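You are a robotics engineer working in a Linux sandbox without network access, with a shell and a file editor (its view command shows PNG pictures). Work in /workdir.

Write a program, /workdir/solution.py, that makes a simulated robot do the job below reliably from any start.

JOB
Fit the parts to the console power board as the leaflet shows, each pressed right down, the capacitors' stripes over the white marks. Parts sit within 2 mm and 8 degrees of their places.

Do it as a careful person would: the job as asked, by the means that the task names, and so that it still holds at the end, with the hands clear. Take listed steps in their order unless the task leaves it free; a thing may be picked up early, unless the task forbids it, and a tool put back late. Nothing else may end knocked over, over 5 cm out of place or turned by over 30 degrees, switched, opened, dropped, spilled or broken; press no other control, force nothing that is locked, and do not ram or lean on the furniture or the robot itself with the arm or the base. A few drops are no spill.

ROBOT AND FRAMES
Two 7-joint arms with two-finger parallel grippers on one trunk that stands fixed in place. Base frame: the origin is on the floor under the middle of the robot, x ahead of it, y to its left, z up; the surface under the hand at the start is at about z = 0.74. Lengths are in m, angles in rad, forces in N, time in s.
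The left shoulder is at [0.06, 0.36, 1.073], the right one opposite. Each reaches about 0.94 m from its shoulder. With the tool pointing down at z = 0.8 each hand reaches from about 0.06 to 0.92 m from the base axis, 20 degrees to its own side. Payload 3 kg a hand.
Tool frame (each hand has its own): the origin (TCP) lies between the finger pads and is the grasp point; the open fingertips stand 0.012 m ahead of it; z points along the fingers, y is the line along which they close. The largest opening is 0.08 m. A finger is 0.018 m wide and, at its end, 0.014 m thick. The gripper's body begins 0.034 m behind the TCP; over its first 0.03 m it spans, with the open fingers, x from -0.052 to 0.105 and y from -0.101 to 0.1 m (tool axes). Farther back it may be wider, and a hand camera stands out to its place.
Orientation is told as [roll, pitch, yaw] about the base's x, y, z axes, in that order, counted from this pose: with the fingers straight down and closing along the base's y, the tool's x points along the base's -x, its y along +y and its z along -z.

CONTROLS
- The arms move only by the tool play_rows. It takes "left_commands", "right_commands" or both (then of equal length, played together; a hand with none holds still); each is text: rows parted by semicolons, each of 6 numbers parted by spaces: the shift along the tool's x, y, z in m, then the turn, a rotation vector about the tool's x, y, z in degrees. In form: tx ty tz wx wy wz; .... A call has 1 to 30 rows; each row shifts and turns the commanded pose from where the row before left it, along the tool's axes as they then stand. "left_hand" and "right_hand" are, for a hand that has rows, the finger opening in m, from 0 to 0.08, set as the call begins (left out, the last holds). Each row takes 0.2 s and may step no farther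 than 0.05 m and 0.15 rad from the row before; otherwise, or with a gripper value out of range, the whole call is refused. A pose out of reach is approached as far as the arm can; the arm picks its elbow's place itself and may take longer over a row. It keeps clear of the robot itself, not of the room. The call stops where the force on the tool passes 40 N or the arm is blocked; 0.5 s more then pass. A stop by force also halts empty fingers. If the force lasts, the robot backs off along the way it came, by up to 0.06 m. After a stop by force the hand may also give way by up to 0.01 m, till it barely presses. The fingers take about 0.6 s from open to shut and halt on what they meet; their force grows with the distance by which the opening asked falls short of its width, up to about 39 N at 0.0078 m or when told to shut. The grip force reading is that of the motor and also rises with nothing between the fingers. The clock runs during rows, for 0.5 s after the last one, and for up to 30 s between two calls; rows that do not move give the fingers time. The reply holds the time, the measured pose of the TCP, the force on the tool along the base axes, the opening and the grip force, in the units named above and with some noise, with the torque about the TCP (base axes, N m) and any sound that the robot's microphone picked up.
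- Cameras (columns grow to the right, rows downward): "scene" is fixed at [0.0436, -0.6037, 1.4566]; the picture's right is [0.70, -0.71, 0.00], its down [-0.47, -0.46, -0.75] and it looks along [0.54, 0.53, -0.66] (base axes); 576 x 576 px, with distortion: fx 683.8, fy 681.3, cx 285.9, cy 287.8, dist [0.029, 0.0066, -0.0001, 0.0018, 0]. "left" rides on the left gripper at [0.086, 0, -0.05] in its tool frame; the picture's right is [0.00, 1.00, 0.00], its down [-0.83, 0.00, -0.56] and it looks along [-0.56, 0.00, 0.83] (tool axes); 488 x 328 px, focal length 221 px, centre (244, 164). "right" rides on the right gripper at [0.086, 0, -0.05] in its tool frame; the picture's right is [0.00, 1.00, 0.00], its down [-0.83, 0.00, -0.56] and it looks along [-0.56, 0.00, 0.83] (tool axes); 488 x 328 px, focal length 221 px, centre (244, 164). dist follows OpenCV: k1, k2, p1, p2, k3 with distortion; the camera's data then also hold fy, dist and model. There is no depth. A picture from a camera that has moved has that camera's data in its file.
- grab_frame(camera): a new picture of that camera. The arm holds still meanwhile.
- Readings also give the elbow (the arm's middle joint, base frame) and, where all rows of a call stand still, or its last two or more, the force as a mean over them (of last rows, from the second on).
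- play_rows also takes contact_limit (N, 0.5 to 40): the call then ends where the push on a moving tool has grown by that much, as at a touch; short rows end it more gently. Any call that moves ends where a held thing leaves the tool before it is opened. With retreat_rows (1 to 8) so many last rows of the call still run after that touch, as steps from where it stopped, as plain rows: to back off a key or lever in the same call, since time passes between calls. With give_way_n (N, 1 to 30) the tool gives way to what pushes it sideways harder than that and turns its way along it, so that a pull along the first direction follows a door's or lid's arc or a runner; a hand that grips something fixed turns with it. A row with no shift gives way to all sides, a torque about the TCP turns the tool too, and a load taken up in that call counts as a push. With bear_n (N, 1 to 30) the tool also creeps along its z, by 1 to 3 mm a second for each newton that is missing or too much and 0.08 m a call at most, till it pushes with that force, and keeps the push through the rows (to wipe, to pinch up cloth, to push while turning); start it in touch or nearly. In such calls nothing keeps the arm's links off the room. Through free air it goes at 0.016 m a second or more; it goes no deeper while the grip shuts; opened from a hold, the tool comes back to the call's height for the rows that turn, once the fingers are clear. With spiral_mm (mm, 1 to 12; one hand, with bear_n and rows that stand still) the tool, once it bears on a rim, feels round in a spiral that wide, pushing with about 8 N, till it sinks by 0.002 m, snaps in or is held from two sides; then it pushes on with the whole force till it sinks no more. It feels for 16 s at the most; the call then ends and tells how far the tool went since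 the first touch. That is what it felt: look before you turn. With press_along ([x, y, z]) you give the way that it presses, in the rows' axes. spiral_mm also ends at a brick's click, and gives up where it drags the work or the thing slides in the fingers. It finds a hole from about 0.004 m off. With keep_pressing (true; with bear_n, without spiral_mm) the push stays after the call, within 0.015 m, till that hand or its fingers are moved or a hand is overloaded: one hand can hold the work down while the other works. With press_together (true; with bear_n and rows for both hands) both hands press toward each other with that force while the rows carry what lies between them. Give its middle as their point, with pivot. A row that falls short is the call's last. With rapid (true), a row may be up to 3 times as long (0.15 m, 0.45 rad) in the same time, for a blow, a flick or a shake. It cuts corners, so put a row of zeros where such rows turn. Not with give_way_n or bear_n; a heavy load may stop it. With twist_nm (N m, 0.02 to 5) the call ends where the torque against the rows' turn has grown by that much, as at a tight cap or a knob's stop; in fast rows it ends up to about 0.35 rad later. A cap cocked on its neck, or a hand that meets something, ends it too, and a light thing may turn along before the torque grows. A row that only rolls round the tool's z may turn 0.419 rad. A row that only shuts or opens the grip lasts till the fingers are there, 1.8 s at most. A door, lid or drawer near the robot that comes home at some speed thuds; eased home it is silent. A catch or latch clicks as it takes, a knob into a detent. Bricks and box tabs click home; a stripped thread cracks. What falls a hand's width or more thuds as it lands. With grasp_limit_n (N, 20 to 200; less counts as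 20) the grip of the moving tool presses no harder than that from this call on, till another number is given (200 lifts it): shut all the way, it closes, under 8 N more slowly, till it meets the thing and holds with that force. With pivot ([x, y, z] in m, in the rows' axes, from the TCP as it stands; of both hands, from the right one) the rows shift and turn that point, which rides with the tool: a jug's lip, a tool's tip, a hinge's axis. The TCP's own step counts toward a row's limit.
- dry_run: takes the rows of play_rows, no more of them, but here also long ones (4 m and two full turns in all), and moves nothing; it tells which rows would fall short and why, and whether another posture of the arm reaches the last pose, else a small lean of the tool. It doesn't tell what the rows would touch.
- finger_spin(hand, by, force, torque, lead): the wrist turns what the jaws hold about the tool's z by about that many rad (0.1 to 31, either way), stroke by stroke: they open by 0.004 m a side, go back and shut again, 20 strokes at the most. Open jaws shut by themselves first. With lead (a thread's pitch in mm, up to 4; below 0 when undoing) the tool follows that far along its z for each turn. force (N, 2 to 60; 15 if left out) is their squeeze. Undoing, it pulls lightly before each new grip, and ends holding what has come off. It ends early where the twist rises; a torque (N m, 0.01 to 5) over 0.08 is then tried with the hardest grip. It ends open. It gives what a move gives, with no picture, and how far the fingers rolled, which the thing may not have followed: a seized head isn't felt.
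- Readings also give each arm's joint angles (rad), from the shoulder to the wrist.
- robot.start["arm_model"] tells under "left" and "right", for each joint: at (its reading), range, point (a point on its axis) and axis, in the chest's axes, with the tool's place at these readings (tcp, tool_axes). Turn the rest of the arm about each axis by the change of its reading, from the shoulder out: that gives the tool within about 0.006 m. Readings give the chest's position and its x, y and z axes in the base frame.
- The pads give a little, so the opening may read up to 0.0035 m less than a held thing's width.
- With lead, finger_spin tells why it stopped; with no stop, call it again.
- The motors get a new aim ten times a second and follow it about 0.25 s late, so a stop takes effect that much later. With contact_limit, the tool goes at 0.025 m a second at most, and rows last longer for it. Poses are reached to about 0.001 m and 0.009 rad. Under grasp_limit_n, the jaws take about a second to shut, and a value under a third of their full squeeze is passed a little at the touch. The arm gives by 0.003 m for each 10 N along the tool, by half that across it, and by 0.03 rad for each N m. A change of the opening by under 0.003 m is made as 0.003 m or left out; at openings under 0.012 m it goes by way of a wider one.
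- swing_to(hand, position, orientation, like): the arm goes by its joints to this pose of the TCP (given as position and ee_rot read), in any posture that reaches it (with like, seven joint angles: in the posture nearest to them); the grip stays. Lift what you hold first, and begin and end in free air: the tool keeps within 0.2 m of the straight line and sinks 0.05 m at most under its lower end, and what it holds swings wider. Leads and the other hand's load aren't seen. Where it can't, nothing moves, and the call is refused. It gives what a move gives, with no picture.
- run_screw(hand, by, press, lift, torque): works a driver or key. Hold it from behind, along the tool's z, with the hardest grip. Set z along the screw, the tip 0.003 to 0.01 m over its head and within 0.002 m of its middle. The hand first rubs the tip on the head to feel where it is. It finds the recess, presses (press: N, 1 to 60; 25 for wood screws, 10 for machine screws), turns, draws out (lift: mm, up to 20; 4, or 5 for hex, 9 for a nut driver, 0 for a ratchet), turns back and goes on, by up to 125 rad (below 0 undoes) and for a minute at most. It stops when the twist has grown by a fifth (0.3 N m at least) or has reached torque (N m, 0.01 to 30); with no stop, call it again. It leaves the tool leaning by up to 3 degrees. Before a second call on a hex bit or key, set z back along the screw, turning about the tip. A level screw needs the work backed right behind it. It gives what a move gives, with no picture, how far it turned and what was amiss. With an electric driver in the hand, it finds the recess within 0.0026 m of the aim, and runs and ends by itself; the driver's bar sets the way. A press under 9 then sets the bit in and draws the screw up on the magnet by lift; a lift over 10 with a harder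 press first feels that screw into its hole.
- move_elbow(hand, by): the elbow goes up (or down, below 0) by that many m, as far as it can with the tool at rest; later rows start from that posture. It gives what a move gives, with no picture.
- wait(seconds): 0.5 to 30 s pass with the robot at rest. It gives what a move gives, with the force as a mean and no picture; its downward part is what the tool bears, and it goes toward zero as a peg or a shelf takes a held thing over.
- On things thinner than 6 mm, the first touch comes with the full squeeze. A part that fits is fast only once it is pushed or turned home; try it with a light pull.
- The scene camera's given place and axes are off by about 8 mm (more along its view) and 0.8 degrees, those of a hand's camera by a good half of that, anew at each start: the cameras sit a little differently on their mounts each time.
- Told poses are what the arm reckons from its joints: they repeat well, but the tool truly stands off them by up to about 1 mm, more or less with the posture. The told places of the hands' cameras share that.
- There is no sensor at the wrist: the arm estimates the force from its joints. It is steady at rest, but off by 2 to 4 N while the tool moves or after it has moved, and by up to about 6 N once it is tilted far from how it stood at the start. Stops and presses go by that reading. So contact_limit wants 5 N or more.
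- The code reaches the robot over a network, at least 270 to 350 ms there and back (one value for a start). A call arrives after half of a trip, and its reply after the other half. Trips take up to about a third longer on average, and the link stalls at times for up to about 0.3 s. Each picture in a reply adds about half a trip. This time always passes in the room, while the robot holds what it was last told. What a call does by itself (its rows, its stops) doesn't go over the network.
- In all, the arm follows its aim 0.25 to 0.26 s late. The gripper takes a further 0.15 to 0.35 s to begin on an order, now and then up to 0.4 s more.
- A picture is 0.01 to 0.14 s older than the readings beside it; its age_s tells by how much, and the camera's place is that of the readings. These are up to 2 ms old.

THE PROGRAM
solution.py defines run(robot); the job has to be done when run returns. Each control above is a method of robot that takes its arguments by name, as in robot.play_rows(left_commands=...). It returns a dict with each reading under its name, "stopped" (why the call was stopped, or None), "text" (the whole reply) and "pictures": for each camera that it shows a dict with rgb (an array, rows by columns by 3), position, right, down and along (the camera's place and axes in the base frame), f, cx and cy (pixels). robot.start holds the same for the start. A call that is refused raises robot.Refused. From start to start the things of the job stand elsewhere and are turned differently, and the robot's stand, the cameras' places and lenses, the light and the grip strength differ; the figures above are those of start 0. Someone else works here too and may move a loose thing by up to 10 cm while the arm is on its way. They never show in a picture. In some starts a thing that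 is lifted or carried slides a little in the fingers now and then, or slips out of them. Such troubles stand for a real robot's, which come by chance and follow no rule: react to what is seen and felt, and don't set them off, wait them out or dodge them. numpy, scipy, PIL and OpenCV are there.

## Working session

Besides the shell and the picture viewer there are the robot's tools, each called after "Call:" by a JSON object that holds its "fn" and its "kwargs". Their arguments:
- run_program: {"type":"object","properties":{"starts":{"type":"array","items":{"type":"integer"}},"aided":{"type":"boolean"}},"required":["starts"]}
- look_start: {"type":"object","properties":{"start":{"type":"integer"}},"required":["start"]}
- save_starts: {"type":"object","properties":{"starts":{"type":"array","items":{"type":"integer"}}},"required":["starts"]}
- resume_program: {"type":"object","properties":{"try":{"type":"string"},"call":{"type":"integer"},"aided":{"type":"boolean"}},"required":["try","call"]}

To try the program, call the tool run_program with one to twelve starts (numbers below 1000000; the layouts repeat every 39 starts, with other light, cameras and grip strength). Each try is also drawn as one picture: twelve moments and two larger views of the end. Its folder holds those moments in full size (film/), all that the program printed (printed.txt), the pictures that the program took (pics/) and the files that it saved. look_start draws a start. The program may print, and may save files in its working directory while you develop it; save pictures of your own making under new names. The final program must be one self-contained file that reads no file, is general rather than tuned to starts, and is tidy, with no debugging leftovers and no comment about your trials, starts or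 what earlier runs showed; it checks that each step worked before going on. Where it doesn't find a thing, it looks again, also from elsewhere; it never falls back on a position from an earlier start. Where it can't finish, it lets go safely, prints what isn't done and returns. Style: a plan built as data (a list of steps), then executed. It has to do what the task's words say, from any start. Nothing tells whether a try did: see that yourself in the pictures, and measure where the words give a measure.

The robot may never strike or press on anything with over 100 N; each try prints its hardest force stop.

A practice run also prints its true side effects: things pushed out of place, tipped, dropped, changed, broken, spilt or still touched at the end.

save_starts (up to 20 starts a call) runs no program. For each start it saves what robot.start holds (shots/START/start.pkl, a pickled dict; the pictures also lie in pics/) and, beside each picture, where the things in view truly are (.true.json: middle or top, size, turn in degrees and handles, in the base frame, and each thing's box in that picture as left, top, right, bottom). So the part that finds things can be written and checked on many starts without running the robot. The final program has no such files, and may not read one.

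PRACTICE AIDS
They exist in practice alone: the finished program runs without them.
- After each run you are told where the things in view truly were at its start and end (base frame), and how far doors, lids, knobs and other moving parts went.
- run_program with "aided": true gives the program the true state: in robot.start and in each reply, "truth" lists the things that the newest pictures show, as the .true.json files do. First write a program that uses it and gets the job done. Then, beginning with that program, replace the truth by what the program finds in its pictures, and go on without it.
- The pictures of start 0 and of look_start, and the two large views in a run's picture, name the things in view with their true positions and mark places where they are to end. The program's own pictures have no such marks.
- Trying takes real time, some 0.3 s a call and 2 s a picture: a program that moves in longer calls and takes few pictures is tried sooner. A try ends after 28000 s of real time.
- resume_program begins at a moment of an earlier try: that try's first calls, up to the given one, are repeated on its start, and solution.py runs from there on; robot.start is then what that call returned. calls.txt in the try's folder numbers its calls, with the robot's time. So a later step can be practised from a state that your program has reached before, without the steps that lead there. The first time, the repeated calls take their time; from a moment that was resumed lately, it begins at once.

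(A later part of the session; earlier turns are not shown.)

```bash
cd /workdir; cat src/85_fitter.py
```

```text
# ------------------------------------------------------------------------- handling the parts

PRESS = 25.0                # N, to push a part home
PULL = 4.5 * MM             # of lift, which pulls with about 13 N on a part that does not follow
HOVER = 36 * MM             # of a part's underside over the board, before it goes down
SHADE = 0.45                # how much darker than usual a part may show under a hand
MOST_MOVES = 30             # for one footprint
MOST_SURVEYS = 4            # of the whole table, for one footprint
MOST_MISSES = 4             # with one hold on a part
PALM_SHAPE = Shape(box(21, 101, (-140, -34), "other"))


def in_hand(arm, view):
    """A view in the frame of the tool that holds a part, with that hand hiding what it covers."""
    view = replace(view, camera=inverse(arm.tool) @ view.camera, dim=SHADE)
    fingers, window = finger_shape(arm.opening), (0, 0, *view.hidden.shape[::-1])
    labels = draw(fingers, inverse(view.camera), view.lens, window)[0]
    jaws = np.array([0] + [material == "black" for material in fingers.materials], np.uint8)[labels]
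    view.ground = GROUNDS.index("jaw") * cv2.dilate(jaws, np.ones((3, 3), np.uint8))
    if view.hand != arm.hand:
        palm = draw(PALM_SHAPE, inverse(view.camera), view.lens, window)[1]
        view.hidden = np.max([view.hidden, palm, finger_nearness(view, np.eye(4), arm.opening)], 0)
    return view


def grip_freedom(load):
    """How a part may sit between two flat pads: options for fitting it in the tool frame."""
    spin = 15 if KINDS[load.name].round else 0.5
    return {"axes": frame(load.pose[:3, 2], np.cross(Y, load.pose[:3, 2])), "spread": (4, 2, 4, 0.5, 3, spin)}


def refitted_in_hand(load, views, tilts):
    """A held part as the views show it, which may have swung between the pads by about one of these angles."""
    def swung(angle):
        return replace(load, pose=pose(rotation=turn(Y, angle)) @ load.pose)

    options = [fitted_part(swung(angle), views, **grip_freedom(swung(angle))) for angle in tilts]
    return max(options, key=lambda part: part.gain - 0.5 * angle_between(part.pose, load.pose))


def sought_in_hand(load, views):
    """A held part as the views show it, which may have slid any way between the pads."""
    shifts = [reach * MM * turn(Y, angle) @ X for reach, step in ((0, 360), (7, 60), (14, 45)) for angle in range(0, 360, step)]
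    options = [refitted_in_hand(replace(load, pose=shifted(load.pose, shift)), views, (0, 30, -30)) for shift in shifts]
    return max(options, key=lambda part: part.gain * (1 - 10 * np.linalg.norm(part.middle - load.middle)))


def held_grasp(arm):
    return Grasp(inverse(arm.load.pose), round(arm.span + 0.8 * MM, 4), 1.0)


class Fitter(Worker):
    """Takes the parts from the table, turns them over between the hands and presses them into the board."""

    def __init__(self, robot):
        super().__init__(robot)
        self.detours = 0            # how often a part was laid down again on the way to the present footprint
        self.surveys = 0            # how often the table was searched for its part

    def fit(self, place):
        """Work towards one footprint, move by move, until its part is home."""
        name = PLACES[place][0]
        self.detours = self.setbacks = self.surveys = 0
        self.bench.fumbles = []
        for arm in self.arms:
            arm.mishaps = []
        for _ in range(MOST_MOVES):
            try:
                self.advance(Planner(self.bench, self.arms, place, SET_DOWN_COST * (1 + self.detours)))
            except FAULTS:
                trace("TROUBLE", __import__("sys").exc_info()[1], "" if isinstance(__import__("sys").exc_info()[1], Trouble) else "CRASH " + __import__("traceback").format_exc())  # DBG
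                self.setbacks += 1
                self.errand[0].mishaps.append(self.errand[1])
                for arm in self.arms:
                    arm.misses += 1
                self.recover()
            if place in self.bench.fitted:
                return
            if self.surveys >= MOST_SURVEYS and not self.bench.candidates(name) and not any(arm.load for arm in self.arms):
                raise Trouble(f"the {name} for {place} is nowhere to be seen")
        raise Trouble(f"the {name} did not go into {place}")

    def advance(self, planner):
        """Make the move that the state of the hands calls for."""
        arm = next((arm for arm in self.arms if arm.load), None)
        if arm is None:
            parts, litter = self.bench.candidates(planner.name), self.bench.near(self.bench.seat(planner.place)[:3, 3])
            if self.rig.missing:
                return self.search_round()
            if litter and self.setbacks % 4 < 3:
                return self.clear_away(litter[0], planner)
            return self.fetch(planner, parts) if parts else self.search_table(planner.name)
        if arm.load.name == planner.name and arm.misses < MOST_MISSES:
            if seatings(self.bench, arm, planner.place, [held_grasp(arm)], 0.3 * MM):
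                return self.insert(arm, planner.place)
            taker = self.rig.other(arm)
            cost, giving, taking = best_pair([held_grasp(arm)], planner.finals[taker.hand], 1.8 * MM)
            meeting = meeting_pose(self.bench, arm, giving, taker, taking) if cost < planner.detour + 1.5 else None
            if meeting is not None:
                return self.hand_over(arm, meeting, taking, planner.finals[taker.hand])
        return self.set_down(arm, planner)

    def nearest_arm(self, point):
        return self.rig.arms["left" if point[1] > 0 else "right"]

    def search_round(self):
        """Look for a part round the point at which it went missing."""
        bench, (name, point), self.rig.missing = self.bench, self.rig.missing, None
        point, known = np.r_[point[:2], bench.tray[2, 3]], len(bench.candidates(name))
        trace("search round", name, point * 1e3)  # DBG
        views = self.look_around(self.nearest_arm(point), point, 0, (0.22, 0.28), 3)
        keep("search", views, bench=bench, name=name, point=point)  # DBG
        centre = apply(inverse(bench.tray), point)[:2]
        bench.discover(views, centre, (0.16, 0.16))
        if len(bench.candidates(name)) <= known:
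            bench.comb(name, views, centre, (0.085, 0.085))

    def search_table(self, name):
        """Map the whole table anew, each time from other sides, and comb it for a part that does not show."""
        bench, self.surveys = self.bench, self.surveys + 1
        trace("search table", name)  # DBG
        views = [view for arm in self.arms for view in self.survey(arm, (0, 40, -40)[self.surveys % 3])]
        bench.locate_leaflet(views)
        bench.locate_tray(views)
        views = [bench.backdrop(view) for view in views]
        views += self.look_around(self.nearest_arm(bench.board[:3, 3]), bench.board[:3, 3], 90 * (self.surveys % 2), (0.22, 0.28))
        keep("survey", views, bench=bench, name=name)  # DBG
        bench.loose = []
        bench.discover(views, *TABLE_REGION)
        for region in ((apply(inverse(bench.tray), bench.board[:3, 3])[:2], BOARD_HALF + 15 * MM), TABLE_REGION):
            if not bench.candidates(name):
                bench.comb(name, views, *region)

    def fetch(self, planner, parts):
        """Have a close look at the handiest of these parts, then pick it up or make room for that."""
        (_, arm, grasp), part = min(((planner.choose(part), part) for part in parts), key=lambda option: option[0][0])
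        point = part.middle
        yaw = yaw_and_lean(part.pose @ grasp.pose)[0] if grasp else 0
        views = self.look_around(arm or self.nearest_arm(point), point, yaw, (0.135, 0.18, 0.24))
        keep("review", views, before=part, bench=self.bench)  # DBG
        known = len(self.bench.candidates(planner.name))
        part = self.bench.review(views, part)
        if part is None:
            if len(self.bench.candidates(planner.name)) < known:
                self.rig.missing = planner.name, point
            raise Trouble("the part is not where it was")
        cost, arm, grasp = planner.choose(part)
        trace("fetch", planner.place, round(cost, 1), arm and arm.hand, grasp and (grasp.pose[:3, 3] * 1e3, grasp.pose[:3, 2], round(grasp.hold, 2), grasp.opening))  # DBG
        if cost > planner.detour + 3.5:
            cost, arm, grasp = min((cost, arm, grasp), planner.snatch(part), key=lambda option: option[0])
            trace("  or", round(cost, 1), grasp and (grasp.rough, yaw_and_lean(part.pose @ grasp.pose), grasp.width, grasp.opening))  # DBG
            (effort, *way), (toil, neighbour) = planner.push(part), planner.blocker(part)
            trace("  push would cost", round(effort, 1), "clearing", round(toil, 1), neighbour and neighbour.name)  # DBG
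            if toil < min(effort, cost):
                return self.clear_away(neighbour, planner)
            if effort < cost:
                return self.push(part, *way)
        if grasp is None:
            raise Trouble(f"the {part.name} cannot be got at")
        return self.pick(arm, part, grasp)

    def clear_away(self, part, planner):
        """Fetch a part that lies in the way; unless it is the one that is wanted, the next move lays it aside."""
        trace("clear away", part.name, part.middle * 1e3)  # DBG
        self.fetch(planner if part.name == planner.name else planner.for_litter(part), [part])

    def pick(self, arm, part, grasp):
        rig, bench = self.rig, self.bench
        self.go(arm, part.pose @ grasp.pose @ pose(-APPROACH * Z), grasp.opening)
        view = replace(bench.backdrop(rig.look(arm)), dim=SHADE)
        if not part.planted and bench.best_views([view], part.middle):
            fresh = fitted_part(part, [view], spread=(3, 3, 0.3, 0.5, 0.5, 5), stages=(2, 1, 1, 0, 0))
            keep("hover", [view], before=part, after=fresh)  # DBG
            trace("  hover", (fresh.middle - part.middle) * 1e3, round(angle_between(fresh.pose, part.pose), 1), round(fresh.gain), round(fresh.share, 2))  # DBG
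            if fresh.share > 0.4 * part.share and np.linalg.norm(fresh.middle - part.middle) < 4 * MM:
                part.pose = fresh.pose
            elif not arm.bad_luck(arm.tool):
                raise Trouble("the part has moved")
        goal = part.pose @ grasp.pose
        try:
            self.close_in(arm, goal)
            slack = arm.force
            self.take_hold(arm, part, grasp)
            self.draw_out(arm, slack)
        except Trouble:
            bench.fumbles.append(goal)
            self.let_go(arm, grasp.opening)
            raise
        bench.loose.remove(part)
        arm.misses += MOST_MISSES * grasp.rough
        rig.slide(arm, shifted(arm.aim, 0.055 * Z))

    def draw_out(self, arm, slack):
        """Ease a part off the table; if its pins stick in a pad, work them loose by twisting under a light pull."""
        start = shifted(arm.aim, GIVE * np.clip((arm.force - slack) * (1, 1, 0), -20, 20))
        upright = (start @ arm.load.pose)[2, 2] > 0.9
        for _ in range(12):
            goal = shifted(start, (arm.tool[2, 3] + PULL - start[2, 3]) * Z)
            self.rig.play(arm, [between(arm.aim, goal, 0.5), goal, goal])
            trace("  draw out", arm.force - slack, round((goal[2, 3] - arm.tool[2, 3]) * 1e3, 1), round((goal[2, 3] - start[2, 3]) * 1e3, 1))  # DBG
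            if goal[2, 3] - arm.tool[2, 3] < 0.55 * PULL or arm.force[2] - slack[2] > -6:
                return
            if not upright:
                break
            axis = apply(goal, arm.load.middle)
            angles = ((8, 16, 16, 8, 0, -8, -16, -16, -8, 0) * 3)
            self.rig.play(arm, [pose(axis - turn(Z, angle) @ axis, turn(Z, angle)) @ goal for angle in angles])
            arm.misses = 1
        raise Trouble("the part is stuck")

    def close_in(self, arm, goal):
        """Bring open fingers round a part, feeling for anything in their way."""
        self.rig.slide(arm, goal @ pose(-24 * MM * Z))
        self.rig.settle(arm, goal @ pose(-24 * MM * Z))
        reply = self.rig.play(arm, straight(arm.aim, goal, 0.005), contact_limit=TOUCH)
        trace("  close in", to_vector(inverse(goal) @ arm.tool)[:3] * 1e3)  # DBG
        if not reply["stopped"]:
            self.rig.settle(arm, goal)
        if distance(arm.tool, goal) > 2.5 * MM:
            raise Trouble("the fingers met something on their way")

    def take_hold(self, arm, part, grasp):
        """Shut the fingers and make sure that the part is between them."""
        self.rig.grip(arm, 0.0)
        trace("  grip", round(arm.opening * 1e3, 1), "of", grasp.width * 1e3)  # DBG
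        if not (0.45 if grasp.rough else 0.6) * grasp.width - 1 * MM < arm.opening < grasp.width + 3 * MM:
            raise Trouble("the fingers did not meet the part")
        x, _, z = (inverse(arm.tool) @ part.pose @ grasp.pose)[:3, 3]
        arm.load = replace(part, pose=pose((x, 0, z)) @ inverse(grasp.pose), planted=False)
        arm.span, arm.misses = arm.opening, int(arm.opening > grasp.width + 2 * MM)

    def let_go(self, arm, opening):
        """Open the fingers this far and draw them back."""
        arm.load = None
        self.rig.grip(arm, opening)
        self.rig.slide(arm, arm.aim @ pose(-APPROACH * Z))

    def measure(self, arm, before, views):
        """Bring what was known of a held part up to date from views in its holder's frame."""
        part = refitted_in_hand(before, views, (0, 20, -20))
        slid = np.linalg.norm(part.middle - before.middle) > 4 * MM or part.pose[:3, 2] @ before.pose[:3, 2] < 0.99
        if slid or arm.misses or not part.credible:
            views = [*views, in_hand(arm, self.rig.look(arm, False))]
            part = sought_in_hand(before, views)
        arm.load = best_way_round(part, views, **grip_freedom(part))
        part = arm.load  # DBG
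        trace("  measure", to_vector(part.pose @ inverse(before.pose))[3:] * 57.3, (part.middle - before.middle) * 1e3, round(part.gain), round(part.share, 2))  # DBG
        keep("measure", views, before=before, after=part, tool=arm.tool, opening=arm.opening, hand=arm.hand)  # DBG

    def hand_over(self, giver, meeting, taking, choices):
        """Pass a part to the other hand, which takes it from its top."""
        rig, taker = self.rig, self.rig.other(giver)
        trace("meet", apply(inverse(self.bench.tray), (meeting @ taking.pose)[:3, 3]) * 1e3)  # DBG
        self.go(giver, meeting @ inverse(giver.load.pose))
        ready = meeting @ taking.pose @ pose(-APPROACH * Z)
        asides = [ready @ pose((0, side * 0.045, -0.01)) for side in (1, -1)]
        room = gaps(HAND_BODY + finger_solids(OPEN), asides, giver.solids().at(giver.tool) + self.bench.obstacles(), 0.06)
        sights = [[pose(point) for point in np.linspace(apply(T, CAMERA_PLACE), meeting[:3, 3], 12)] for T in asides]
        sights = [gaps(solid(1, 1, 1), line, HAND_BODY.at(giver.tool), 0.012).min() for line in sights]
        views = []
        for stop in (asides[np.argmax(np.minimum(room, 0.02) + 0.5 * np.array(sights) + 0.1 * room)], ready):
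            self.travel(taker, stop, taking.opening)
            views.append(in_hand(giver, rig.look(taker, False)))
        self.measure(giver, giver.load, views)
        part_pose = giver.tool @ giver.load.pose
        choices = [grasp for grasp in choices if angle_between(part_pose @ grasp.pose, taker.aim) < 50]
        _, _, taking = best_pair([held_grasp(giver)], within_reach(taker, choices, part_pose), 1.2 * MM)
        if taking is None:
            raise Trouble("the part sits otherwise in the fingers than was planned")
        goal = part_pose @ taking.pose
        trace("hand over", taking.pose[:3, 3] * 1e3, taking.pose[:3, 1], round(taking.hold, 2))  # DBG
        self.travel(taker, goal @ pose(-APPROACH * Z), taking.opening)
        try:
            self.close_in(taker, goal)
            self.take_hold(taker, replace(giver.load, pose=part_pose), taking)
        except Trouble:
            self.let_go(taker, taking.opening)
            raise
        self.let_go(giver, max(giver.span + 8 * MM, NARROWEST))

    def inspect(self, arm):
        """Show a held part to the other hand's camera from two sides, and from more while it is in doubt."""
        viewer, side, before = self.rig.other(arm), arm.side, arm.load
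        height, obstacles = KINDS[before.name].size[2] * MM, self.bench.obstacles()
        rotation, sight = turn(X, 52 * side) @ pointing(-75 * side), turn(X, 40 * side) @ -Z
        turns = [turn(X, -50 * side) @ pointing(yaw * side) for yaw in (-40, 40, 140, 95, -90)]
        for spot, _ in handling_spots(self.bench, before.name):
            point = spot + 0.12 * Z
            post = pose(point - (0.105 + 0.7 * height) * sight - rotation @ CAMERA_PLACE, rotation)
            stances = [pose(point - R @ apply(before.pose, 0.3 * height * Z), R) for R in turns]
            stances = [T for T in stances if arm.strain_at(T) < 0.8 and gaps(arm.solids(), T, obstacles)[0] > 8 * MM]
            if len(stances) > 2 and viewer.strain_at(post) < 0.8 and gaps(viewer.solids(), post, obstacles)[0] > 8 * MM:
                break
        else:
            raise Trouble("there is no room to look at the part")
        trace("inspect", apply(inverse(self.bench.tray), point) * 1e3, len(stances))  # DBG
        self.go(arm, stances[0])
        self.travel(viewer, post, OPEN)
        views = [in_hand(arm, self.rig.look(viewer, False))]
        for stance in stances[1:]:
            if (path := self.route(arm, stance)) is not None:
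                self.rig.move(arm, path)
                views.append(in_hand(arm, self.rig.look(viewer, False)))
                self.measure(arm, before, views)
                if min(arm.load.end_lead, arm.load.spin_lead) >= SURE and arm.load.credible:
                    return

    def as_held(self, arm, view):
        """The held part as the holder's own picture shows it, or None if it has slid in the fingers."""
        own, load = in_hand(arm, view), arm.load
        part = refitted_in_hand(load, [own], (0,))
        before, after = (own.project(apply(T, KINDS[load.name].shape.corners))[0] for T in (load.pose, part.pose))
        shift = np.linalg.norm(np.mean(after - before, 0))
        keep("slide", [own], before=load, after=part, tool=arm.tool)  # DBG
        trace("  slide", round(shift, 1), (part.middle - load.middle) * 1e3, to_vector(part.pose @ inverse(load.pose))[3:] * 57.3, round(part.share, 2))  # DBG
        return part if shift < 5.5 and angle_between(part.pose, load.pose) < 8 and part.credible else None

    def insert(self, arm, place):
        """Set the held part on its footprint and press it home."""
        rig, bench = self.rig, self.bench
        checked = arm.misses > 0 or arm.load.spin_lead < SURE
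        if checked:
            self.inspect(arm)
        ways = seatings(bench, arm, place, [held_grasp(arm)], 0.3 * MM)
        if not ways:
            raise Trouble("the part sits otherwise in the fingers than was planned")
        grasp, seat = ways[0]
        self.go(arm, shifted(seat @ grasp.pose, HOVER * Z))
        view, hold = rig.look(arm, False), inverse(bench.board) @ seat
        if seen := self.as_held(arm, view):
            spin = to_vector(inverse(arm.load.pose) @ seen.pose)[5] * KINDS[seen.name].round
            hold = hold @ from_vector(np.r_[np.zeros(5), -spin / 2])
        elif not checked:
            raise Trouble("the part has slid in the fingers")
        if not self.track_board(arm, view):
            self.find_board_again(arm)
            self.go(arm, shifted(bench.board @ hold @ grasp.pose, HOVER * Z))
        if not self.press_home(arm, bench.board @ hold @ grasp.pose):
            rig.slide(arm, shifted(arm.aim, HOVER * Z))
            raise Trouble("the pins did not find their holes")
        bench.fitted.append(place)
        self.let_go(arm, grasp.opening)
        if not rig.snapped:
            print(f"The part on {place} holds fast, but was not heard to snap home.")
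        view = rig.look(arm)
        self.track_board(arm, view)
        keep("seated", [view], before=Part(PLACES[place][0], bench.board @ hold), bench=bench)  # DBG
        trace("FITTED", place)  # DBG

    def press_home(self, arm, goal):
        """Lower the held part until the tool is at its goal, feeling for the holes; tell whether it went in."""
        rig = self.rig
        rig.snapped = False
        rig.slide(arm, shifted(goal, 26 * MM * Z))
        rig.settle(arm, shifted(goal, 26 * MM * Z))
        if not rig.play(arm, straight(arm.aim, shifted(goal, 9 * MM * Z), 0.005), contact_limit=TOUCH)["stopped"]:
            rig.settle(arm, shifted(goal, 8.5 * MM * Z))
        trace("  above", (arm.tool[:3, 3] - goal[:3, 3]) * 1e3)  # DBG
        if arm.tool[2, 3] - goal[2, 3] > 14 * MM:
            return False
        rig.play(arm, [arm.aim] * 3, bear_n=PRESS, spiral_mm=4, press_along=list(-arm.aim[2, :3]))
        trace("  pressed", (arm.tool[:3, 3] - goal[:3, 3]) * 1e3, arm.force)  # DBG
        rig.ease_off(arm)
        return self.see_home(arm, goal)

    def see_home(self, arm, goal):
        """After a press that may have gone wrong, either get the part home (True) or draw it off the board (False)."""
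        if not self.rig.snapped and arm.tool[2, 3] - goal[2, 3] < 1.5 * MM:
            self.drive_in(arm, goal, 0.0)
        for sway in (3 * MM, 5 * MM):
            if not self.rig.snapped:
                if self.comes_free(arm):
                    return False
                self.drive_in(arm, goal, sway)
        return True

    def drive_in(self, arm, goal, sway):
        """Right a part that stands aslant in its holes, push it straight down and rock it round by so much."""
        bearing, deep = shifted(arm.aim, -2 * MM * Z), shifted(goal, -9 * MM * Z)
        corners = [arm.aim, bearing, shifted(goal, (bearing[2, 3] - goal[2, 3]) * Z), deep]
        path = [between(*leg, (row + 1) / rows) for *leg, rows in zip(corners, corners[1:], (2, 5, 8)) for row in range(rows)]
        path += [shifted(deep, sway * turn(Z, angle) @ X) for angle in range(0, 361, 30)] + [deep] * 2
        if not self.rig.play(arm, path, contact_limit=PRESS + 10)["stopped"]:
            arm.aim = deep
        trace("  driven in", (arm.tool[:3, 3] - goal[:3, 3]) * 1e3, arm.force, self.rig.snapped)  # DBG
        self.rig.play(arm, [arm.tool])

    def comes_free(self, arm):
        """Lift the held part a little off the board; if the board comes along, put both down again."""
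        start, views = arm.aim, []
        for lift in (0, 12 * MM):
            self.rig.slide(arm, shifted(start, lift * Z), 0.004)
            views.append(self.past_load(arm, self.rig.look(arm, False)))
        likeness = self.bench.board_likeness(views, apply(start, arm.load.middle))
        trace("  comes free", likeness)  # DBG
        keep("lift", views, bench=self.bench, point=apply(start, arm.load.middle))  # DBG
        if likeness < 0.5:
            self.rig.play(arm, straight(arm.aim, start, 0.003), contact_limit=TOUCH)
        return likeness >= 0.5

    def past_load(self, arm, view):
        """A view of the bench in which the held part, if any, hides what lies behind it."""
        view = self.bench.backdrop(view)
        if arm.load:
            local = inverse(view.camera) @ arm.tool @ arm.load.pose
            held = draw(KINDS[arm.load.name].shape, local, view.lens, (0, 0, *view.hidden.shape[::-1]))[1]
            view.hidden = np.maximum(view.hidden, held)
        return view

    def track_board(self, arm, view):
        """Follow the board in a view that the held part may partly block; False if it is not where it was."""
        view = self.past_load(arm, view)
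        keep("footprint", [view], bench=self.bench)  # DBG
        return self.bench.track_board(view)

    def find_board_again(self, arm):
        """Look at the board from higher up, and follow it if it has been moved."""
        bench, before = self.bench, self.bench.board
        views = [self.look_from(arm, viewpoint(before[:3, 3], 0.22, pointing(yaw, 10))) for yaw in (30, -30)]
        views = [view for view in views if view]
        if views:
            bench.locate_board(views)
            trace("board again", to_vector(inverse(before) @ bench.board) * 1e3)  # DBG
            keep("board", views, bench=bench, old=before)  # DBG
            if distance(before, bench.board) < 3 * MM and angle_between(before, bench.board) < 1.5:
                bench.board = before

    def set_down(self, arm, planner):
        """Lay the held part on a free patch of the mat, turned so that it is easy to take again."""
        bench, load = self.bench, arm.load
        body, obstacles, middle = part_solids(load.name), bench.obstacles(), KINDS[load.name].middle
        spots = [(u, v) for v in (-0.1, -0.075, -0.03, 0.02) for u in np.arange(-0.29, 0.3, 0.029)]
        spots = [apply(bench.tray, (*spot, 0)) for spot in sorted(spots, key=lambda spot: -spot[1] + 0.3 * abs(spot[0]))]
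        spots = [spot for spot in spots if gaps(solid(34, 34, (1, 60), round=True), pose(spot), obstacles)[0] > 0]
        options = []
        hand = HAND_BODY + finger_solids(min(arm.span + 16 * MM, OPEN), arm.span)
        for spot, pitch, yaw in itertools.product(spots[:10:2], resting_pitches(load), (0, 90, -90, 45, -45, 180)):
            lying = pose(rotation=pointing(yaw, pitch)) @ load.pose
            for fall, limit in itertools.product(np.array([0, 4, 8, 14, 22]) * MM, (50, 40, 30, 20)):
                held = pose(rotation=pointing(yaw, np.clip(pitch, -limit, limit)))
                goal, rest = (shifted(T, spot - (*apply(posed, middle)[:2], body.at(posed).extent(Z)[0] - lift))
                              for T, posed, lift in ((held, held @ load.pose, fall), (lying, lying, 0)))
                if gaps(hand, shifted(goal, 2 * MM * Z), obstacles)[0] > 0 and gaps(HAND_BODY, goal, obstacles)[0] > 5 * MM:
                    cost = 0.05 * max(0.0, abs(pitch) - limit) + 400 * fall + arm.strain_at(goal) + 2 * arm.bad_luck(goal)
                    options += [(cost, goal, Part(load.name, rest, share=1.0))] if np.isfinite(cost) else []
                    break
        if not options:
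            raise Trouble("there is no free place to lay the part")
        options = sorted(options, key=lambda option: option[0])[:8]
        if planner and load.name == planner.name:
            options.sort(key=lambda option: option[0] + planner.choose(option[2])[0])
        cost, goal, part = options[0]
        trace("set down", round(cost, 1), apply(inverse(bench.tray), part.middle) * 1e3, yaw_and_lean(goal))  # DBG
        self.go(arm, shifted(goal, 0.04 * Z))
        for _ in range(2):
            if distance(arm.tool, goal) > 5 * MM:
                self.rig.play(arm, straight(arm.aim, goal, 0.004) + [goal], contact_limit=TOUCH)
        bench.loose.append(part)
        self.detours += 1
        self.let_go(arm, min(arm.span + 16 * MM, OPEN))

    def push(self, part, arm, shove, shift):
        """Shove a part that the fingers cannot get round to a freer place."""
        trace("push", arm.hand, shift * 1e3, yaw_and_lean(shove.start), shove.opening, shove.drags)  # DBG
        rig, start = self.rig, shove.start
        self.go(arm, start @ pose(-APPROACH * Z), shove.opening)
        try:
            self.close_in(arm, start)
            if shove.drags:
                rig.play(arm, straight(arm.aim, shifted(start, -8 * MM * Z), 0.002), contact_limit=TOUCH)
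                trace("  on top", (arm.tool[:3, 3] - start[:3, 3]) * 1e3, arm.force)  # DBG
                rig.play(arm, [shifted(arm.tool, -1.5 * MM * Z)])
                trace("  bearing", (arm.tool[:3, 3] - start[:3, 3]) * 1e3, arm.force)  # DBG
            goal = shifted(arm.aim, shift * (1 + (not shove.drags) * 4 * MM / np.linalg.norm(shift)))
            rig.play(arm, straight(arm.aim, goal, 0.0012 if shove.drags else 0.003), contact_limit=TOUCH + 3)
            trace("  shoved", (arm.tool[:3, 3] - goal[:3, 3]) * 1e3, arm.force)  # DBG
            part.pose = shifted(part.pose, shift + (arm.tool[:3, 3] - goal[:3, 3]) * (1, 1, 0))
            rig.slide(arm, shifted(arm.aim, 8 * MM * Z) if shove.drags else between(arm.aim, start, 0.1))
        finally:
            rig.slide(arm, arm.aim @ pose(-APPROACH * Z))

    def stand_clear(self):
        """Lay down whatever a hand still holds, and take both hands away."""
        for arm in self.arms:
            for _ in range(3):
                with suppress(*FAULTS):
                    if arm.load:
                        self.set_down(arm, None)
                self.recover()
        for arm in sorted(self.arms, key=lambda arm: -arm.tool[2, 3]):
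            self.park(arm)
```

```bash
cd /workdir; cat src/70_bench.py; cat src/80_work.py
```

```text
# ---------------------------------------------------------------------------------- the bench

PAD_BOXES = [((x - width / 2, x + width / 2), (y - depth / 2, y + depth / 2), (0, 9)) for (x, y), (width, depth) in PADS]
MAT_BOX, TICKET_BOX = (330, 150, (-8, 0)), ((-319, -241), (143, 148), (0, 47))
TRAY_SOLIDS = sum((solid(*sides) for sides in PAD_BOXES + [MAT_BOX, TICKET_BOX]), solid(900, (-178, 600), (-40, -8)))
TRAY_SHAPE = Shape([face for sides in PAD_BOXES for face in box(*sides, "pad")] + box(*MAT_BOX, "pad", top="mat")
                   + box(*TICKET_BOX, "other") + box((-462, 500), (-173, 330), (-9, -8), "table"))
BOARD_SOLIDS = solid(119, 69, (-18, 1))
BOARD_SHAPE = Shape(box(112, 63, (-1, 0), "board") + box(121, 71, (-18, -8), "other") + box(116, 66, (-8, -1), "other"))
LEAFLET_LEAN = pose(rotation=turn(X, -20))
LEAFLET_SOLIDS = (solid(210, (0, 6), (0, 282)).at(LEAFLET_LEAN) + solid(210, (0, 193), (0, 8))
                  + solid(210, (-30, 0), (0, 282)).at(pose(193 * MM * Y, turn(X, 20))))
SURE = 40.0                     # the lead from which it is clear which way round a part is
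LEAFLET_SHAPE = Shape(prism(0, [(-3, 0), (195, 0), (96, 268)], -212, 212, "other"))


@dataclass(eq=False)
class Part:
    """A part: its kind, and its pose in the frame of the base or of the tool that holds it."""
    name: str
    pose: np.ndarray
    gain: float = 0.0           # the area (mm2) that it explains in a picture
    share: float = 0.0          # the same as a share of its outline
    ripple: float = 0.0         # the share of its outline in which the pictures show a fine pattern
    merit: float = 0.0          # the gain over all pictures, the pins counting fourfold
    end_lead: float = 0.0       # by how much all pictures so far favour it over itself upside down
    spin_lead: float = 0.0      # and over itself turned about its own axis
    planted: bool = False       # it stands with its pins in the holes of a pad

    @property
    def middle(self):
        return apply(self.pose, KINDS[self.name].middle)

    @property
    def credible(self):
        kind = KINDS[self.name]
        needed = (0.2 if self.planted else 0.45) * kind.distinct
        distinct = self.share + self.ripple > 0.45 if kind.ribbed else self.share > needed
        return distinct and self.gain > 15 and self.ripple > kind.pattern

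    @property
    def standing(self):
        """How it compares with other explanations of the same spot; a part is likely to stand on its own pad."""
        return 1.3 * self.gain + 10 if self.planted else self.gain


def fitted_part(part, views, **options):
    """The part at the pose near its present one that fits the pictures best."""
    kind = KINDS[part.name]
    T, areas = fit_shape(kind.shape, part.pose, views, **options)
    gain, cover, ripple = areas.sum(0)
    pins = sum(sign * compare(piece, T, view, steps=False, whole=kind.shape)[0][0]
               for sign, piece in ((1, kind.shape), (-1, kind.body)) for view in views)
    return replace(part, pose=T, gain=gain / max(1, np.count_nonzero(areas[:, 1])), share=gain / max(cover, 1.0),
                   ripple=ripple / max(cover, 1.0), merit=gain + 3 * pins)


def refined(part, views, **options):
    return fitted_part(part, views, stages=(1, 0.5, 0, 0, 0), **options)


def best_turned(part, rotations, views, **options):
    """The part that fits the pictures best after one of these turns about its middle, told in its own axes."""
    kind = KINDS[part.name]
    poses = [part.pose @ pose(kind.middle - rotation @ kind.middle, rotation) for rotation in rotations]
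    if len(poses) > 2:
        poses.sort(key=lambda T: -sum(compare(kind.shape, T, view, 0.7, False)[0][0] for view in views))
    return max((refined(replace(part, pose=T), views, **options) for T in poses[:2]), key=lambda rival: rival.merit)


def best_lying(part, views):
    """The part as it is, or laid level on one of its sides and turned by quarters, as fits the pictures best."""
    kind = KINDS[part.name]
    if kind.round:
        return best_turned(part, [turn(part.pose[2, :3], angle) for angle in range(0, 360, 90)], views)
    level = levelled(part)
    up = level[2, :3]
    spins = [R for R in Rotation.create_group("O").as_matrix() if any(up @ R @ rest[2] > 0.9 for rest in resting_turns(kind))]
    rivals = [fitted_part(Part(part.name, level @ pose(kind.middle - R @ kind.middle, R)), views, stages=(1,)) for R in spins]
    rivals.sort(key=lambda rival: -rival.merit)
    return max((refined(rival, views) for rival in [part, *rivals[:3]]), key=lambda rival: rival.merit)


def levelled(part):
    """The pose of a part when it is tipped about its middle on to the nearest of its sides."""
    up = part.pose[2, :3]
    side = part.pose[:3, np.argmax(np.abs(up))] * np.sign(up[np.argmax(np.abs(up))])
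    tip = Rotation.align_vectors([Z], [side])[0].as_matrix()
    return pose(part.middle - tip @ part.middle, tip) @ part.pose


def best_spun(part, views, **options):
    """The part as it is, or turned about its own axis if the views make up for its lead."""
    kind = KINDS[part.name]
    if kind.either_way:
        return replace(part, spin_lead=np.inf)
    if kind.round:
        part = best_turned(part, [turn(Z, angle) for angle in range(-30, 31, 10)], views, **options)
    rival = best_turned(part, [turn(Z, angle) for angle in (range(60, 301, 15) if kind.round else [180])], views, **options)
    lead = part.merit - rival.merit + min(part.spin_lead, 2 * SURE)
    trace("    spin", round(part.merit), round(rival.merit), round(angle_between(part.pose, rival.pose)), "had", round(min(999, part.spin_lead)), "now", round(lead))  # DBG
    return replace(part if lead > 0 else rival, spin_lead=abs(lead))


def best_way_round(part, views, **options):
    """The part as it is, or turned in one of the ways that look nearly alike if the views make up for its leads."""
    part = best_spun(part, views, **options)
    flips = [turn(Z, angle) @ turn(X, 180) for angle in range(0, 360, 20 if KINDS[part.name].round else 180)]
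    rival = best_turned(part, flips, views, **options)
    lead = part.merit - rival.merit + min(part.end_lead, 2 * SURE)
    trace("    ends", round(part.merit), round(rival.merit), "had", round(min(999, part.end_lead)), "now", round(lead))  # DBG
    if lead > 0:
        return replace(part, end_lead=lead)
    return best_spun(replace(rival, end_lead=-lead, spin_lead=0.0), views, **options)


def align(guess, inner, outer, views, images, reach, swing=4.0):
    """The pose on the table at which the images are highest at `inner` points and lowest at `outer` ones."""
    for step, shift, twist, spin in ((6 * MM, reach, 2.0, swing), (2 * MM, 6 * MM, 0.8, 1.6), (0.7 * MM, 1.4 * MM, 0.25, 0.5)):
        shifts, yaws = (np.arange(-round(limit / unit), round(limit / unit) + 1) * unit
                        for limit, unit in ((shift, step), (spin, twist)))
        poses = guess @ np.array([pose((x, y, 0), turn(Z, yaw)) for yaw in yaws for x in shifts for y in shifts])
        scores = np.zeros(len(poses))
        for batch in np.array_split(np.arange(len(poses)), len(yaws)):
            sides = [points @ poses[batch, :3, :3].transpose(0, 2, 1) + poses[batch, None, :3, 3] for points in (inner, outer)]
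            for view, image in zip(views, images):
                (high, seen), (low, also_seen) = (view.sample(image, points) for points in sides)
                scores[batch] += np.sum(np.tanh(high - low) * (seen & also_seen), 1)
        guess = poses[np.argmax(scores)]
    return guess


class Bench:
    """What is known of the things on the table."""

    def __init__(self, board):
        self.board = board
        self.tray = board @ pose((0, -40 * MM, -BOARD_HEIGHT))
        self.leaflet = board @ pose((0, 118.5 * MM, -BOARD_HEIGHT - MAT_THICKNESS))
        self.leaflet_found = False
        self.loose = []
        self.fitted = []
        self.fumbles = []           # poses of the tool at which it failed to take a part
        self.refuted = []           # kinds and points of parts that a closer look did not bear out

    def seat(self, place):
        """The pose of the part that belongs on a footprint."""
        return self.board @ pose((*np.array(PLACES[place][1]) * MM, 0))

    def fixtures(self):
        shifts = [0.0] if self.leaflet_found else [-0.12, 0.12]
        solids = (TRAY_SOLIDS.at(self.tray) + BOARD_SOLIDS.at(self.board)
                  + LEAFLET_SOLIDS.at([self.leaflet @ pose(shift * X) for shift in shifts]))
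        for place in self.fitted:
            solids += part_solids(PLACES[place][0], False).at(self.seat(place))
        return solids

    def obstacles(self, *but):
        return sum((part_solids(part.name).at(part.pose) for part in self.loose if part not in but), self.fixtures())

    def locate_tray(self, views):
        """The tray, by its dark pads on the green mat."""
        sides = np.array([(1, 0), (-1, 0), (0, 1), (0, -1)])
        inner, outer = (np.array([[*np.add(middle, side * (np.array(size) / 2 + margin)), height]
                                  for middle, size in PADS for side in sides]) * MM
                        for margin, height in ((-2, 9), (2, 0)))
        images = [-2.5 * blurred(view.colours[..., 1], 1.2) for view in views]
        self.tray = align(self.tray, inner, outer, views, images, 0.05)

    def locate_leaflet(self, views):
        """The leaflet, by its white margin."""
        inner, outer = (apply(LEAFLET_LEAN, np.array(
            [(side * (210 + margin), 0, height) for side in (-1, 1) for height in range(10, 150, 12)]
            + [(along, 0, 2 - margin) for along in range(-200, 201, 25)]) * MM) for margin in (-4, 4))
        images = [6 * np.log(blurred(view.rgb[..., 0] + np.float32(20), 0.8)) for view in views]
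        self.leaflet = align(self.leaflet, inner, outer, views, images, 0.11)
        self.leaflet_found = True

    def locate_board(self, views):
        """The board, by the edge of its deep green."""
        edge = [((x, side * 63), (0, side)) for x in range(-100, 101, 10) for side in (1, -1)]
        edge += [((side * 112, y), (side, 0)) for y in range(-50, 51, 6) for side in (1, -1)]
        inner, outer = (np.array([[*np.add(point, np.multiply(out, margin)), 0] for point, out in edge]) * MM
                        for margin in (-3, 3))
        images = [blurred(3 * np.log((view.colours[..., 1] + 0.1) / (view.colours[..., 0] + 0.1)), 1.0) for view in views]
        self.board = align(self.board, inner, outer, views, images, 0.11, 20)

    def track_board(self, view):
        """Follow the board, which gives a little to every press, by the free footprints in a view.

        Returns False if footprints should show there and none does."""
        marks, expected = [], 0
        for place in PLACES.keys() - self.fitted:
            centre = np.array(PLACES[place][1]) * MM
            half = (np.array(KINDS[PLACES[place][0]].size[:2]) / 2 + 3) * MM
            grid = [[*(centre + half * share), 0] for share in itertools.product((-0.7, 0, 0.7), repeat=2)]
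            away = np.linalg.norm(self.seat(place)[:3, 3] - view.camera[:3, 3])
            if away < 0.22 and view.sample(view.ground, apply(self.board, grid))[1].sum() >= 5:
                offset, score = match_print(view, self.board, centre, half, 8 * MM, 0.35 * MM)
                expected += 1
                marks += [(*centre, *offset, 0.25 * MM * (away / 0.12) ** 2)] if score > 0.55 else []
                trace("      mark", place, offset * 1e3, round(score, 2), round(away, 2))  # DBG
        if not marks or len(marks) < expected / 3:
            return not expected
        x, y, dx, dy, spread = np.transpose(sorted(marks))

        def errors(v):
            return np.r_[(v[0] - v[2] * y - dx) / spread, (v[1] + v[2] * x - dy) / spread, v / (4 * MM, 4 * MM, 0.01)]

        u, v, angle = least_squares(errors, [np.median(dx), np.median(dy), 0], loss="soft_l1", x_scale=(MM, MM, 0.01)).x
        self.board = self.board @ pose((u, v, 0), turn(Z, np.degrees(angle)))
        trace("  board moved", np.array([u * 1e3, v * 1e3, np.degrees(angle)]), len(marks))  # DBG
        return True

    def board_likeness(self, views, point):
        """How alike two views show the board round a point, from -1 to 1; it is low if the board moved between them."""
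        steps = np.arange(-45, 46) * MM
        grid = np.array(list(itertools.product(steps, steps, [0]))) + apply(inverse(self.board), point) * (1, 1, 0)
        grid = apply(self.board, grid[np.all(np.abs(grid[:, :2]) < BOARD_HALF - 8 * MM, 1)])
        levels = [np.log(view.colours.mean(-1) + 0.05) for view in views]
        (first, seen), (second, also_seen) = (view.sample(band_pass(level, 1.2, 5), grid) for view, level in zip(views, levels))
        both = seen & also_seen
        return np.corrcoef(np.tanh(10 * first[both]), np.tanh(10 * second[both]))[0, 1] if both.sum() > 100 else 1.0

    def backdrop(self, view):
        """Note in a view what it shows where no loose part lies, and what may hide one."""
        things = [(TRAY_SHAPE, self.tray), (BOARD_SHAPE, self.board), (LEAFLET_SHAPE, self.leaflet)]
        things += [(KINDS[PLACES[place][0]].shape, self.seat(place)) for place in self.fitted]
        window = (0, 0, *view.rgb.shape[1::-1])
        ground, nearest = np.zeros(view.rgb.shape[:2], np.uint8), np.zeros(view.rgb.shape[:2], np.float32)
        for shape, T in things:
            labels, nearness = draw(shape, inverse(view.camera) @ T, view.lens, window)
            codes = np.array([0] + [GROUNDS.index(name if name in GROUNDS else "other") for name in shape.materials], np.uint8)
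            ground, nearest = np.where(nearness > nearest, codes[labels], ground), np.maximum(nearness, nearest)
        flat = np.isin(ground, [GROUNDS.index(name) for name in ("table", "mat", "board")])
        view.hidden = np.maximum(view.hidden, np.where(flat, 0, nearest / (1 + 4 * MM * nearest)))
        view.ground = ground.copy()
        view.ground[(ground == GROUNDS.index("board")) & (print_in_view(view, self.board) > 40)] = GROUNDS.index("other")
        for name, width in (("other", 7), ("pad", 3)):
            code = GROUNDS.index(name)
            view.ground[cv2.dilate((ground == code).astype(np.uint8), np.ones((width, width), np.uint8)) > 0] = code
        return view

    def levels(self, point, reach):
        """The heights of what a part may rest on within reach of a point."""
        spot = apply(inverse(self.tray), point)[:2]
        inside_mat = min(TRAY_HALF - np.abs(spot))
        inside_board = min(BOARD_HALF - np.abs(apply(inverse(self.board), point)[:2]))
        inside_pad = max(min(np.array(size) * MM / 2 - np.abs(spot - np.array(middle) * MM)) for middle, size in PADS)
        choices = ((-MAT_THICKNESS, inside_mat < reach), (0.0, inside_mat > -reach and inside_board < reach),
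                   (PAD_HEIGHT, inside_pad > -reach / 2), (BOARD_HEIGHT, inside_board > -reach))
< truncated lines 253-362 >
...efuted(self, part):
        return any(name == part.name and np.linalg.norm(point - part.middle) < 12 * MM for name, point in self.refuted)

    def review(self, views, target):
        """Check the parts round a target against new, close views; return the target as it now lies, or None."""
        point = target.middle
        self.loose = [part for part in self.loose if part is not target]
        for part in list(self.loose):
            near = self.best_views(views, part.middle)
            if near and np.linalg.norm(part.middle - point) < 0.08:
                fresh = fitted_part(part, near, stages=(1, 0.5, 0) if len(near) > 1 and not part.planted else ())
                self.loose.remove(part)
                self.loose += [fresh] if fresh.credible or (part.planted and fresh.gain > 0) else []
        near = self.best_views(views, point)
        if len(near) > 1:
            kept = fitted_part(Part(target.name, target.pose), near)
            for part in [kept] * int(self.can_rest(kept)) + self.identify(self.wanted(), near, point, 7 * MM):
                self.admit(part)
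        self.discover(views, apply(inverse(self.tray), point)[:2], (0.09, 0.09))
        for part in self.candidates(target.name):
            near = self.best_views(views, part.middle)
            if np.linalg.norm(part.middle - point) < 25 * MM and len(near) > 1:
                self.loose.remove(part)
                if not part.planted:
                    part = best_way_round(best_lying(Part(part.name, part.pose), near), near)
                trace("  review", part.name, part.middle * 1e3, part.pose[2, :3], round(part.gain), round(part.share, 2), part.planted, round(min(part.spin_lead, 999)))  # DBG
                self.loose.append(part)
                return part
        self.refuted.append((target.name, point))
        return None

    def candidates(self, name):
        """The loose parts of a kind, the most convincing first, and no more than there can be."""
        parts = sorted((part for part in self.loose if part.name == name), key=lambda part: -part.share)
        return parts[:sum(kind == name and place not in self.fitted for place, (kind, _) in PLACES.items())]

    def near(self, point, reach=45 * MM):
        """The loose parts that may keep the fingers from a point, the nearest first."""
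        parts = sorted((part for name in self.wanted() for part in self.candidates(name)),
                       key=lambda part: np.linalg.norm(part.middle - point))
        return [part for part in parts if np.linalg.norm(part.middle - point) < reach and part.middle[2] > point[2] - 5 * MM]

    def wanted(self):
        """The kinds of the parts that are not yet fitted."""
        return list(dict.fromkeys(kind for place, (kind, _) in PLACES.items() if place not in self.fitted))

# ----------------------------------------------------------------------- travelling and looking

# Views of the board for calibrating a camera: pitch and yaw of the tool, and distance.
CALIBRATION_VIEWS = ((0, 0, 0.21), (12, 70, 0.17), (5, 0, 0.14), (12, -70, 0.17), (25, 0, 0.19))
# Views that cover the table: camera place beside the tray's middle, pitch of the tool.
SURVEY_VIEWS = {
    "left": ((0.0, 0.0, 12), (-0.17, 0.0, 12), (-0.34, 0.02, 12), (-0.34, -0.13, 25), (-0.17, -0.13, 25)),
    "right": ((0.0, -0.13, 25), (0.17, -0.13, 25), (0.34, -0.13, 25), (0.34, 0.02, 12), (0.17, 0.0, 12)),
}
TABLE_REGION = ((0.0, 0.04), (0.456, 0.22))
FINGER_BIAS = np.array([0.9, 0.0, -0.1]) * MM


class Worker:
    """Moves the hands about the bench without touching anything, and keeps track of what is on it."""

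    def __init__(self, robot):
        self.rig = Rig(robot)
        self.arms = list(self.rig.arms.values())
        self.bench = None
        self.errand = None          # the arm that travelled last, and its goal
        self.setbacks = 0           # moves that went wrong on the way to the present footprint

    def surroundings(self, arm):
        """What a hand has to keep clear of: the other hand, and the things on the bench once they are known."""
        other = self.rig.other(arm)
        return [other.solids().at(other.tool)] + ([self.bench.obstacles()] if self.bench else [])

    def route(self, arm, goal, opening=None):
        """A path to a pose that keeps clear of everything, or None."""
        start, body, groups = arm.aim, arm.solids(), self.surroundings(arm)
        if opening is not None:
            body += finger_solids(max(opening, arm.opening), min(opening, arm.opening))
        rooms = [np.clip(gaps(body, [start, goal], group).min() - 1 * MM, -5 * MM, 20 * MM) for group in groups]
        detours = [()]
        if self.bench:
            table, front = self.bench.tray[2, 3], self.bench.tray[0, 3] - 0.03
            for height in (table + 0.10, table + 0.17):
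                up, down = (shifted(T, max(0.0, height - T[2, 3]) * Z) for T in (start, goal))
                back, forth = (shifted(T, min(0.0, front - T[0, 3]) * X) for T in (up, down))
                detours += [(down,), (up,), (up, down), (up, forth, down), (up, back, down), (up, back, forth, down)]
            out, lead = (T @ pose(-0.07 * Z) for T in (start, goal))
            hub = pose((max(0.5, front), 0.2 * arm.side, table + 0.22), pointing())
            detours += [(out,), (lead,), (out, lead), (hub,), (hub, lead), (out, hub), (out, hub, lead), (up, hub, down)]
        tried = set()
        for share, corners in itertools.product((1.0, 0.4), detours):
            path, joints, last = [], arm.joints, start
            for corner in (*corners, goal):
                if distance(last, corner) < 1e-6 and angle_between(last, corner) < 0.01:
                    continue
                plain = [(0, yaw_change(last, corner), joints)] if share < 1 else []
                for _, yaw, joints in arm.ways_round(joints, last, corner) or plain:
                    fine = sweep(last, corner, yaw, 0.012, 6)
                    if all(gaps(body, fine, group).min() >= min(room, share * room) for group, room in zip(groups, rooms)):
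                        path += [*sweep(last, corner, yaw), corner]
                        last = corner
                        break
                else:
                    break
            else:
                path = path[:-1] or [goal]
                outline = np.round(path, 3).tobytes()
                if outline not in tried and self.rig.can_follow(arm, path):
                    return path
                tried.add(outline)
                if len(tried) == 8:
                    break
        return None

    def go(self, arm, goal, opening=None):
        """Travel to a pose in free air; the other hand, if empty, first gets out of the way."""
        other = self.rig.other(arm)
        if not other.load and (other.side * (other.tool[1, 3] - goal[1, 3]) < 0.36 or other.side * other.tool[1, 3] < 0.2):
            self.park(other)
        if abs(arm.joints[2]) > (1.5 if arm.load else 1.1):
            self.park(arm)
        try:
            self.travel(arm, goal, opening)
        except NoWay:
            if distance(arm.tool, arm.park) < 0.02:
                raise
            self.park(arm)
            self.travel(arm, goal, opening)

    def park(self, arm):
        try:
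            if distance(arm.tool, arm.park) > 0.02:
                self.travel(arm, arm.park, None if arm.load else OPEN)
        except NoWay:
            self.back_off(arm)
        self.rig.unwind(arm)

    def back_off(self, arm):
        """Take a hand up and to its own side, as far as its joints let it go, until it has room to swing."""
        def room(path):
            return min(gaps(arm.solids(), path, group).min() for group in self.surroundings(arm))

        for stiff_wrist, elbow_lift in ((True, 0.1), (False, -0.2), (True, 0.1)):
            x, y, z = arm.aim[:3, 3]
            goals = [(min(x, 0.5), y + arm.side * aside, np.clip(z + 0.1, 0.97, 1.05)) for aside in (0.14, 0.07, 0.0)]
            goals = [pose(goal, arm.chain.carried(arm.joints, goal) if stiff_wrist else arm.aim[:3, :3]) for goal in goals]
            path = max((straight(arm.aim, goal, 0.015, 3.0) for goal in goals), key=room)
            if room(path) < min(5 * MM, room([arm.aim]) - 1 * MM):
                continue
            self.rig.play(arm, path, contact_limit=2 * TOUCH)
            trace("  backed off", arm.tool[:3, 3] * 1e3, arm.joints)  # DBG
            if arm.tool[2, 3] > 0.915:
                return
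            self.rig.lift_elbow(arm, elbow_lift)
        raise NoWay(f"the {arm.hand} hand cannot get away")

    def travel(self, arm, goal, opening=None):
        self.errand = arm, goal
        path = self.route(arm, goal, opening)
        if path is None:
            raise NoWay(f"no clear way for the {arm.hand} hand")
        self.rig.move(arm, path, opening)

    def recover(self):
        """Get both hands up into free air."""
        for arm in self.arms:
            if self.bench and gaps(arm.solids(), arm.tool, self.bench.obstacles())[0] < 10 * MM:
                with suppress(Trouble):
                    self.rig.play(arm, straight(arm.aim, shifted(arm.aim, 0.05 * Z), 0.01))

    def look_from(self, arm, goal):
        """A picture from a pose, or None if the hand cannot get there."""
        if np.isinf(arm.strain_at(goal)):
            return None
        if self.bench and gaps(arm.solids() + finger_solids(OPEN), goal, self.bench.obstacles())[0] < 12 * MM:
            return None
        load = arm.load
        try:
            self.go(arm, goal, None if load else OPEN)
        except Trouble:
            trace("  no view:", __import__("sys").exc_info()[1])  # DBG
            if arm.load is not load:
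                raise
            self.recover()
            return None
        return self.rig.look(arm)

    def look_around(self, arm, point, yaw, distances, count=2):
        """Pictures of a point from different sides, as near to either side of this yaw as there is room."""
        views, sights = [], []
        first = 1 if nearest_turn(yaw_and_lean(arm.aim)[0], yaw) > yaw else -1
        offsets = (55, -55, 30, -30, 90, -90, 0, 130, -130, 180)
        viewers = [arm] if arm.load else [arm, self.rig.other(arm)]
        for apart, viewer, away, aside, offset in itertools.product((27, 15), viewers, distances, (0, 0.4, -0.4), offsets):
            rotation = pointing(yaw + first * offset + (0, 40, -20, 80, 20)[self.setbacks % 5])
            goal = viewpoint(point + aside * away * rotation[:, 1], away, rotation)
            sight = apply(goal, CAMERA_PLACE) - point
            sight /= np.linalg.norm(sight)
            if len(views) == count or len(sights) == count + 3:
                break
            if all(sight @ taken < np.cos(np.radians(apart)) for taken in sights) and (view := self.look_from(viewer, goal)):
                views += self.bench.best_views([self.bench.backdrop(view)], point)
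                sights.append(sight)
        return views

    def survey(self, arm, yaw=0):
        """Pictures of this arm's half of the table."""
        views = [self.look_from(arm, viewpoint(apply(self.bench.tray, (u, v, 0.25)), 0, pointing(yaw, pitch)))
                 for u, v, pitch in SURVEY_VIEWS[arm.hand]]
        return [view for view in views if view]

    def find_board(self):
        """Search for the board, from one place after another."""
        for x, y in ((0.42, 0.0), (0.36, -0.2), (0.36, 0.2), (0.46, 0.0)):
            arm = self.rig.arms["left" if y >= 0 else "right"]
            view = self.look_from(arm, pose((x, y, 1.0), pointing()))
            if view:
                board, score = search_board(view, 0.765)
                if score > 0.35 and (sighting := sight_board(view, board)):
                    position, x_axis = sighting[2][:3, 3], sighting[2][:3, 0]
                    return pose((*position[:2], board[2, 3]), frame(Z, x_axis))
        raise Trouble("the board is nowhere to be seen")

    def get_bearings(self):
        """Find the board, calibrate the cameras on it and map the table."""
        for arm in self.arms:
            self.rig.move(arm, straight(arm.aim, shifted(arm.aim, (min(0.0, 0.45 - arm.aim[0, 3]), 0, 0.02))))
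        self.bench = Bench(self.find_board())
        board = self.bench.board
        close, wide = [], []
        for arm in self.arms:
            close += [self.look_from(arm, viewpoint(apply(board, (0, -0.01, 0)), away, pointing(yaw, pitch)))
                      for pitch, yaw, away in CALIBRATION_VIEWS]
            wide += self.survey(arm)
        self.take_stock([view for view in close if view], wide)

    def take_stock(self, close, wide):
        board = self.bench.board
        sightings = [(view, *sighting[:2]) for view in close + wide[::3] if (sighting := sight_board(view, board))]
        for arm in self.arms:
            if sum(view.hand == arm.hand for view, _, _ in sightings) < 2:
                raise Trouble(f"the {arm.hand} camera did not make out the board")
            arm.card = mat_colour([view for view in close + wide if view.hand == arm.hand])
            _state["cards"][arm.hand] = arm.card  # DBG
        for view in close + wide:
            view.colours = balanced(view.rgb, self.rig.arms[view.hand].card, True)
        fingers, told = {}, {arm.hand: arm.eye for arm in self.arms}
        for _ in range(2):
            board, eyes, offsets = calibrate(sightings, board, told, fingers)
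            fingers = fingers or {hand: grasp_point([view for view in close if view.hand == hand], eyes[hand]) for hand in HANDS}
        for arm in self.arms:
            arm.eye, arm.offset = eyes[arm.hand], offsets[arm.hand]
            arm.tool = arm.aim = shifted(arm.tool, arm.offset)
        for view in close + wide:
            view.tool = shifted(view.tool, offsets[view.hand])
            view.camera = view.tool @ eyes[view.hand]
            view.hidden = finger_nearness(view, view.tool, view.opening)
        trace("board", board[:3, 3] * 1e3, np.degrees(to_vector(board)[3:]), len(sightings), [(to_vector(inverse(told[h]) @ eyes[h]) * 1e3, offsets[h] * 1e3) for h in HANDS])  # DBG
        self.bench = Bench(pose(board[:3, 3], frame(Z, board[:3, 0])))
        self.bench.locate_tray(wide)
        self.bench.locate_leaflet(wide)
        trace("tray", to_vector(inverse(board) @ self.bench.tray) * 1e3, "leaflet", to_vector(inverse(board) @ self.bench.leaflet) * 1e3)  # DBG
        self.bench.discover([self.bench.backdrop(view) for view in close + wide], *TABLE_REGION)


def grasp_point(views, eye):
    """Where a hand's fingers show its grasp point to be, in the frame of its camera."""
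    seen = []
    for view in views:
        bare = replace(view, camera=eye, hidden=np.zeros_like(view.hidden))
        T, _ = fit_shape(finger_shape(view.opening), np.eye(4), [bare], (3, 3, 3, 0.01, 0.01, 0.01), stages=(2, 2, 1, 1, 0, 0))
        seen.append(apply(inverse(eye) @ T, -FINGER_BIAS))
    return np.median(seen, 0)
```

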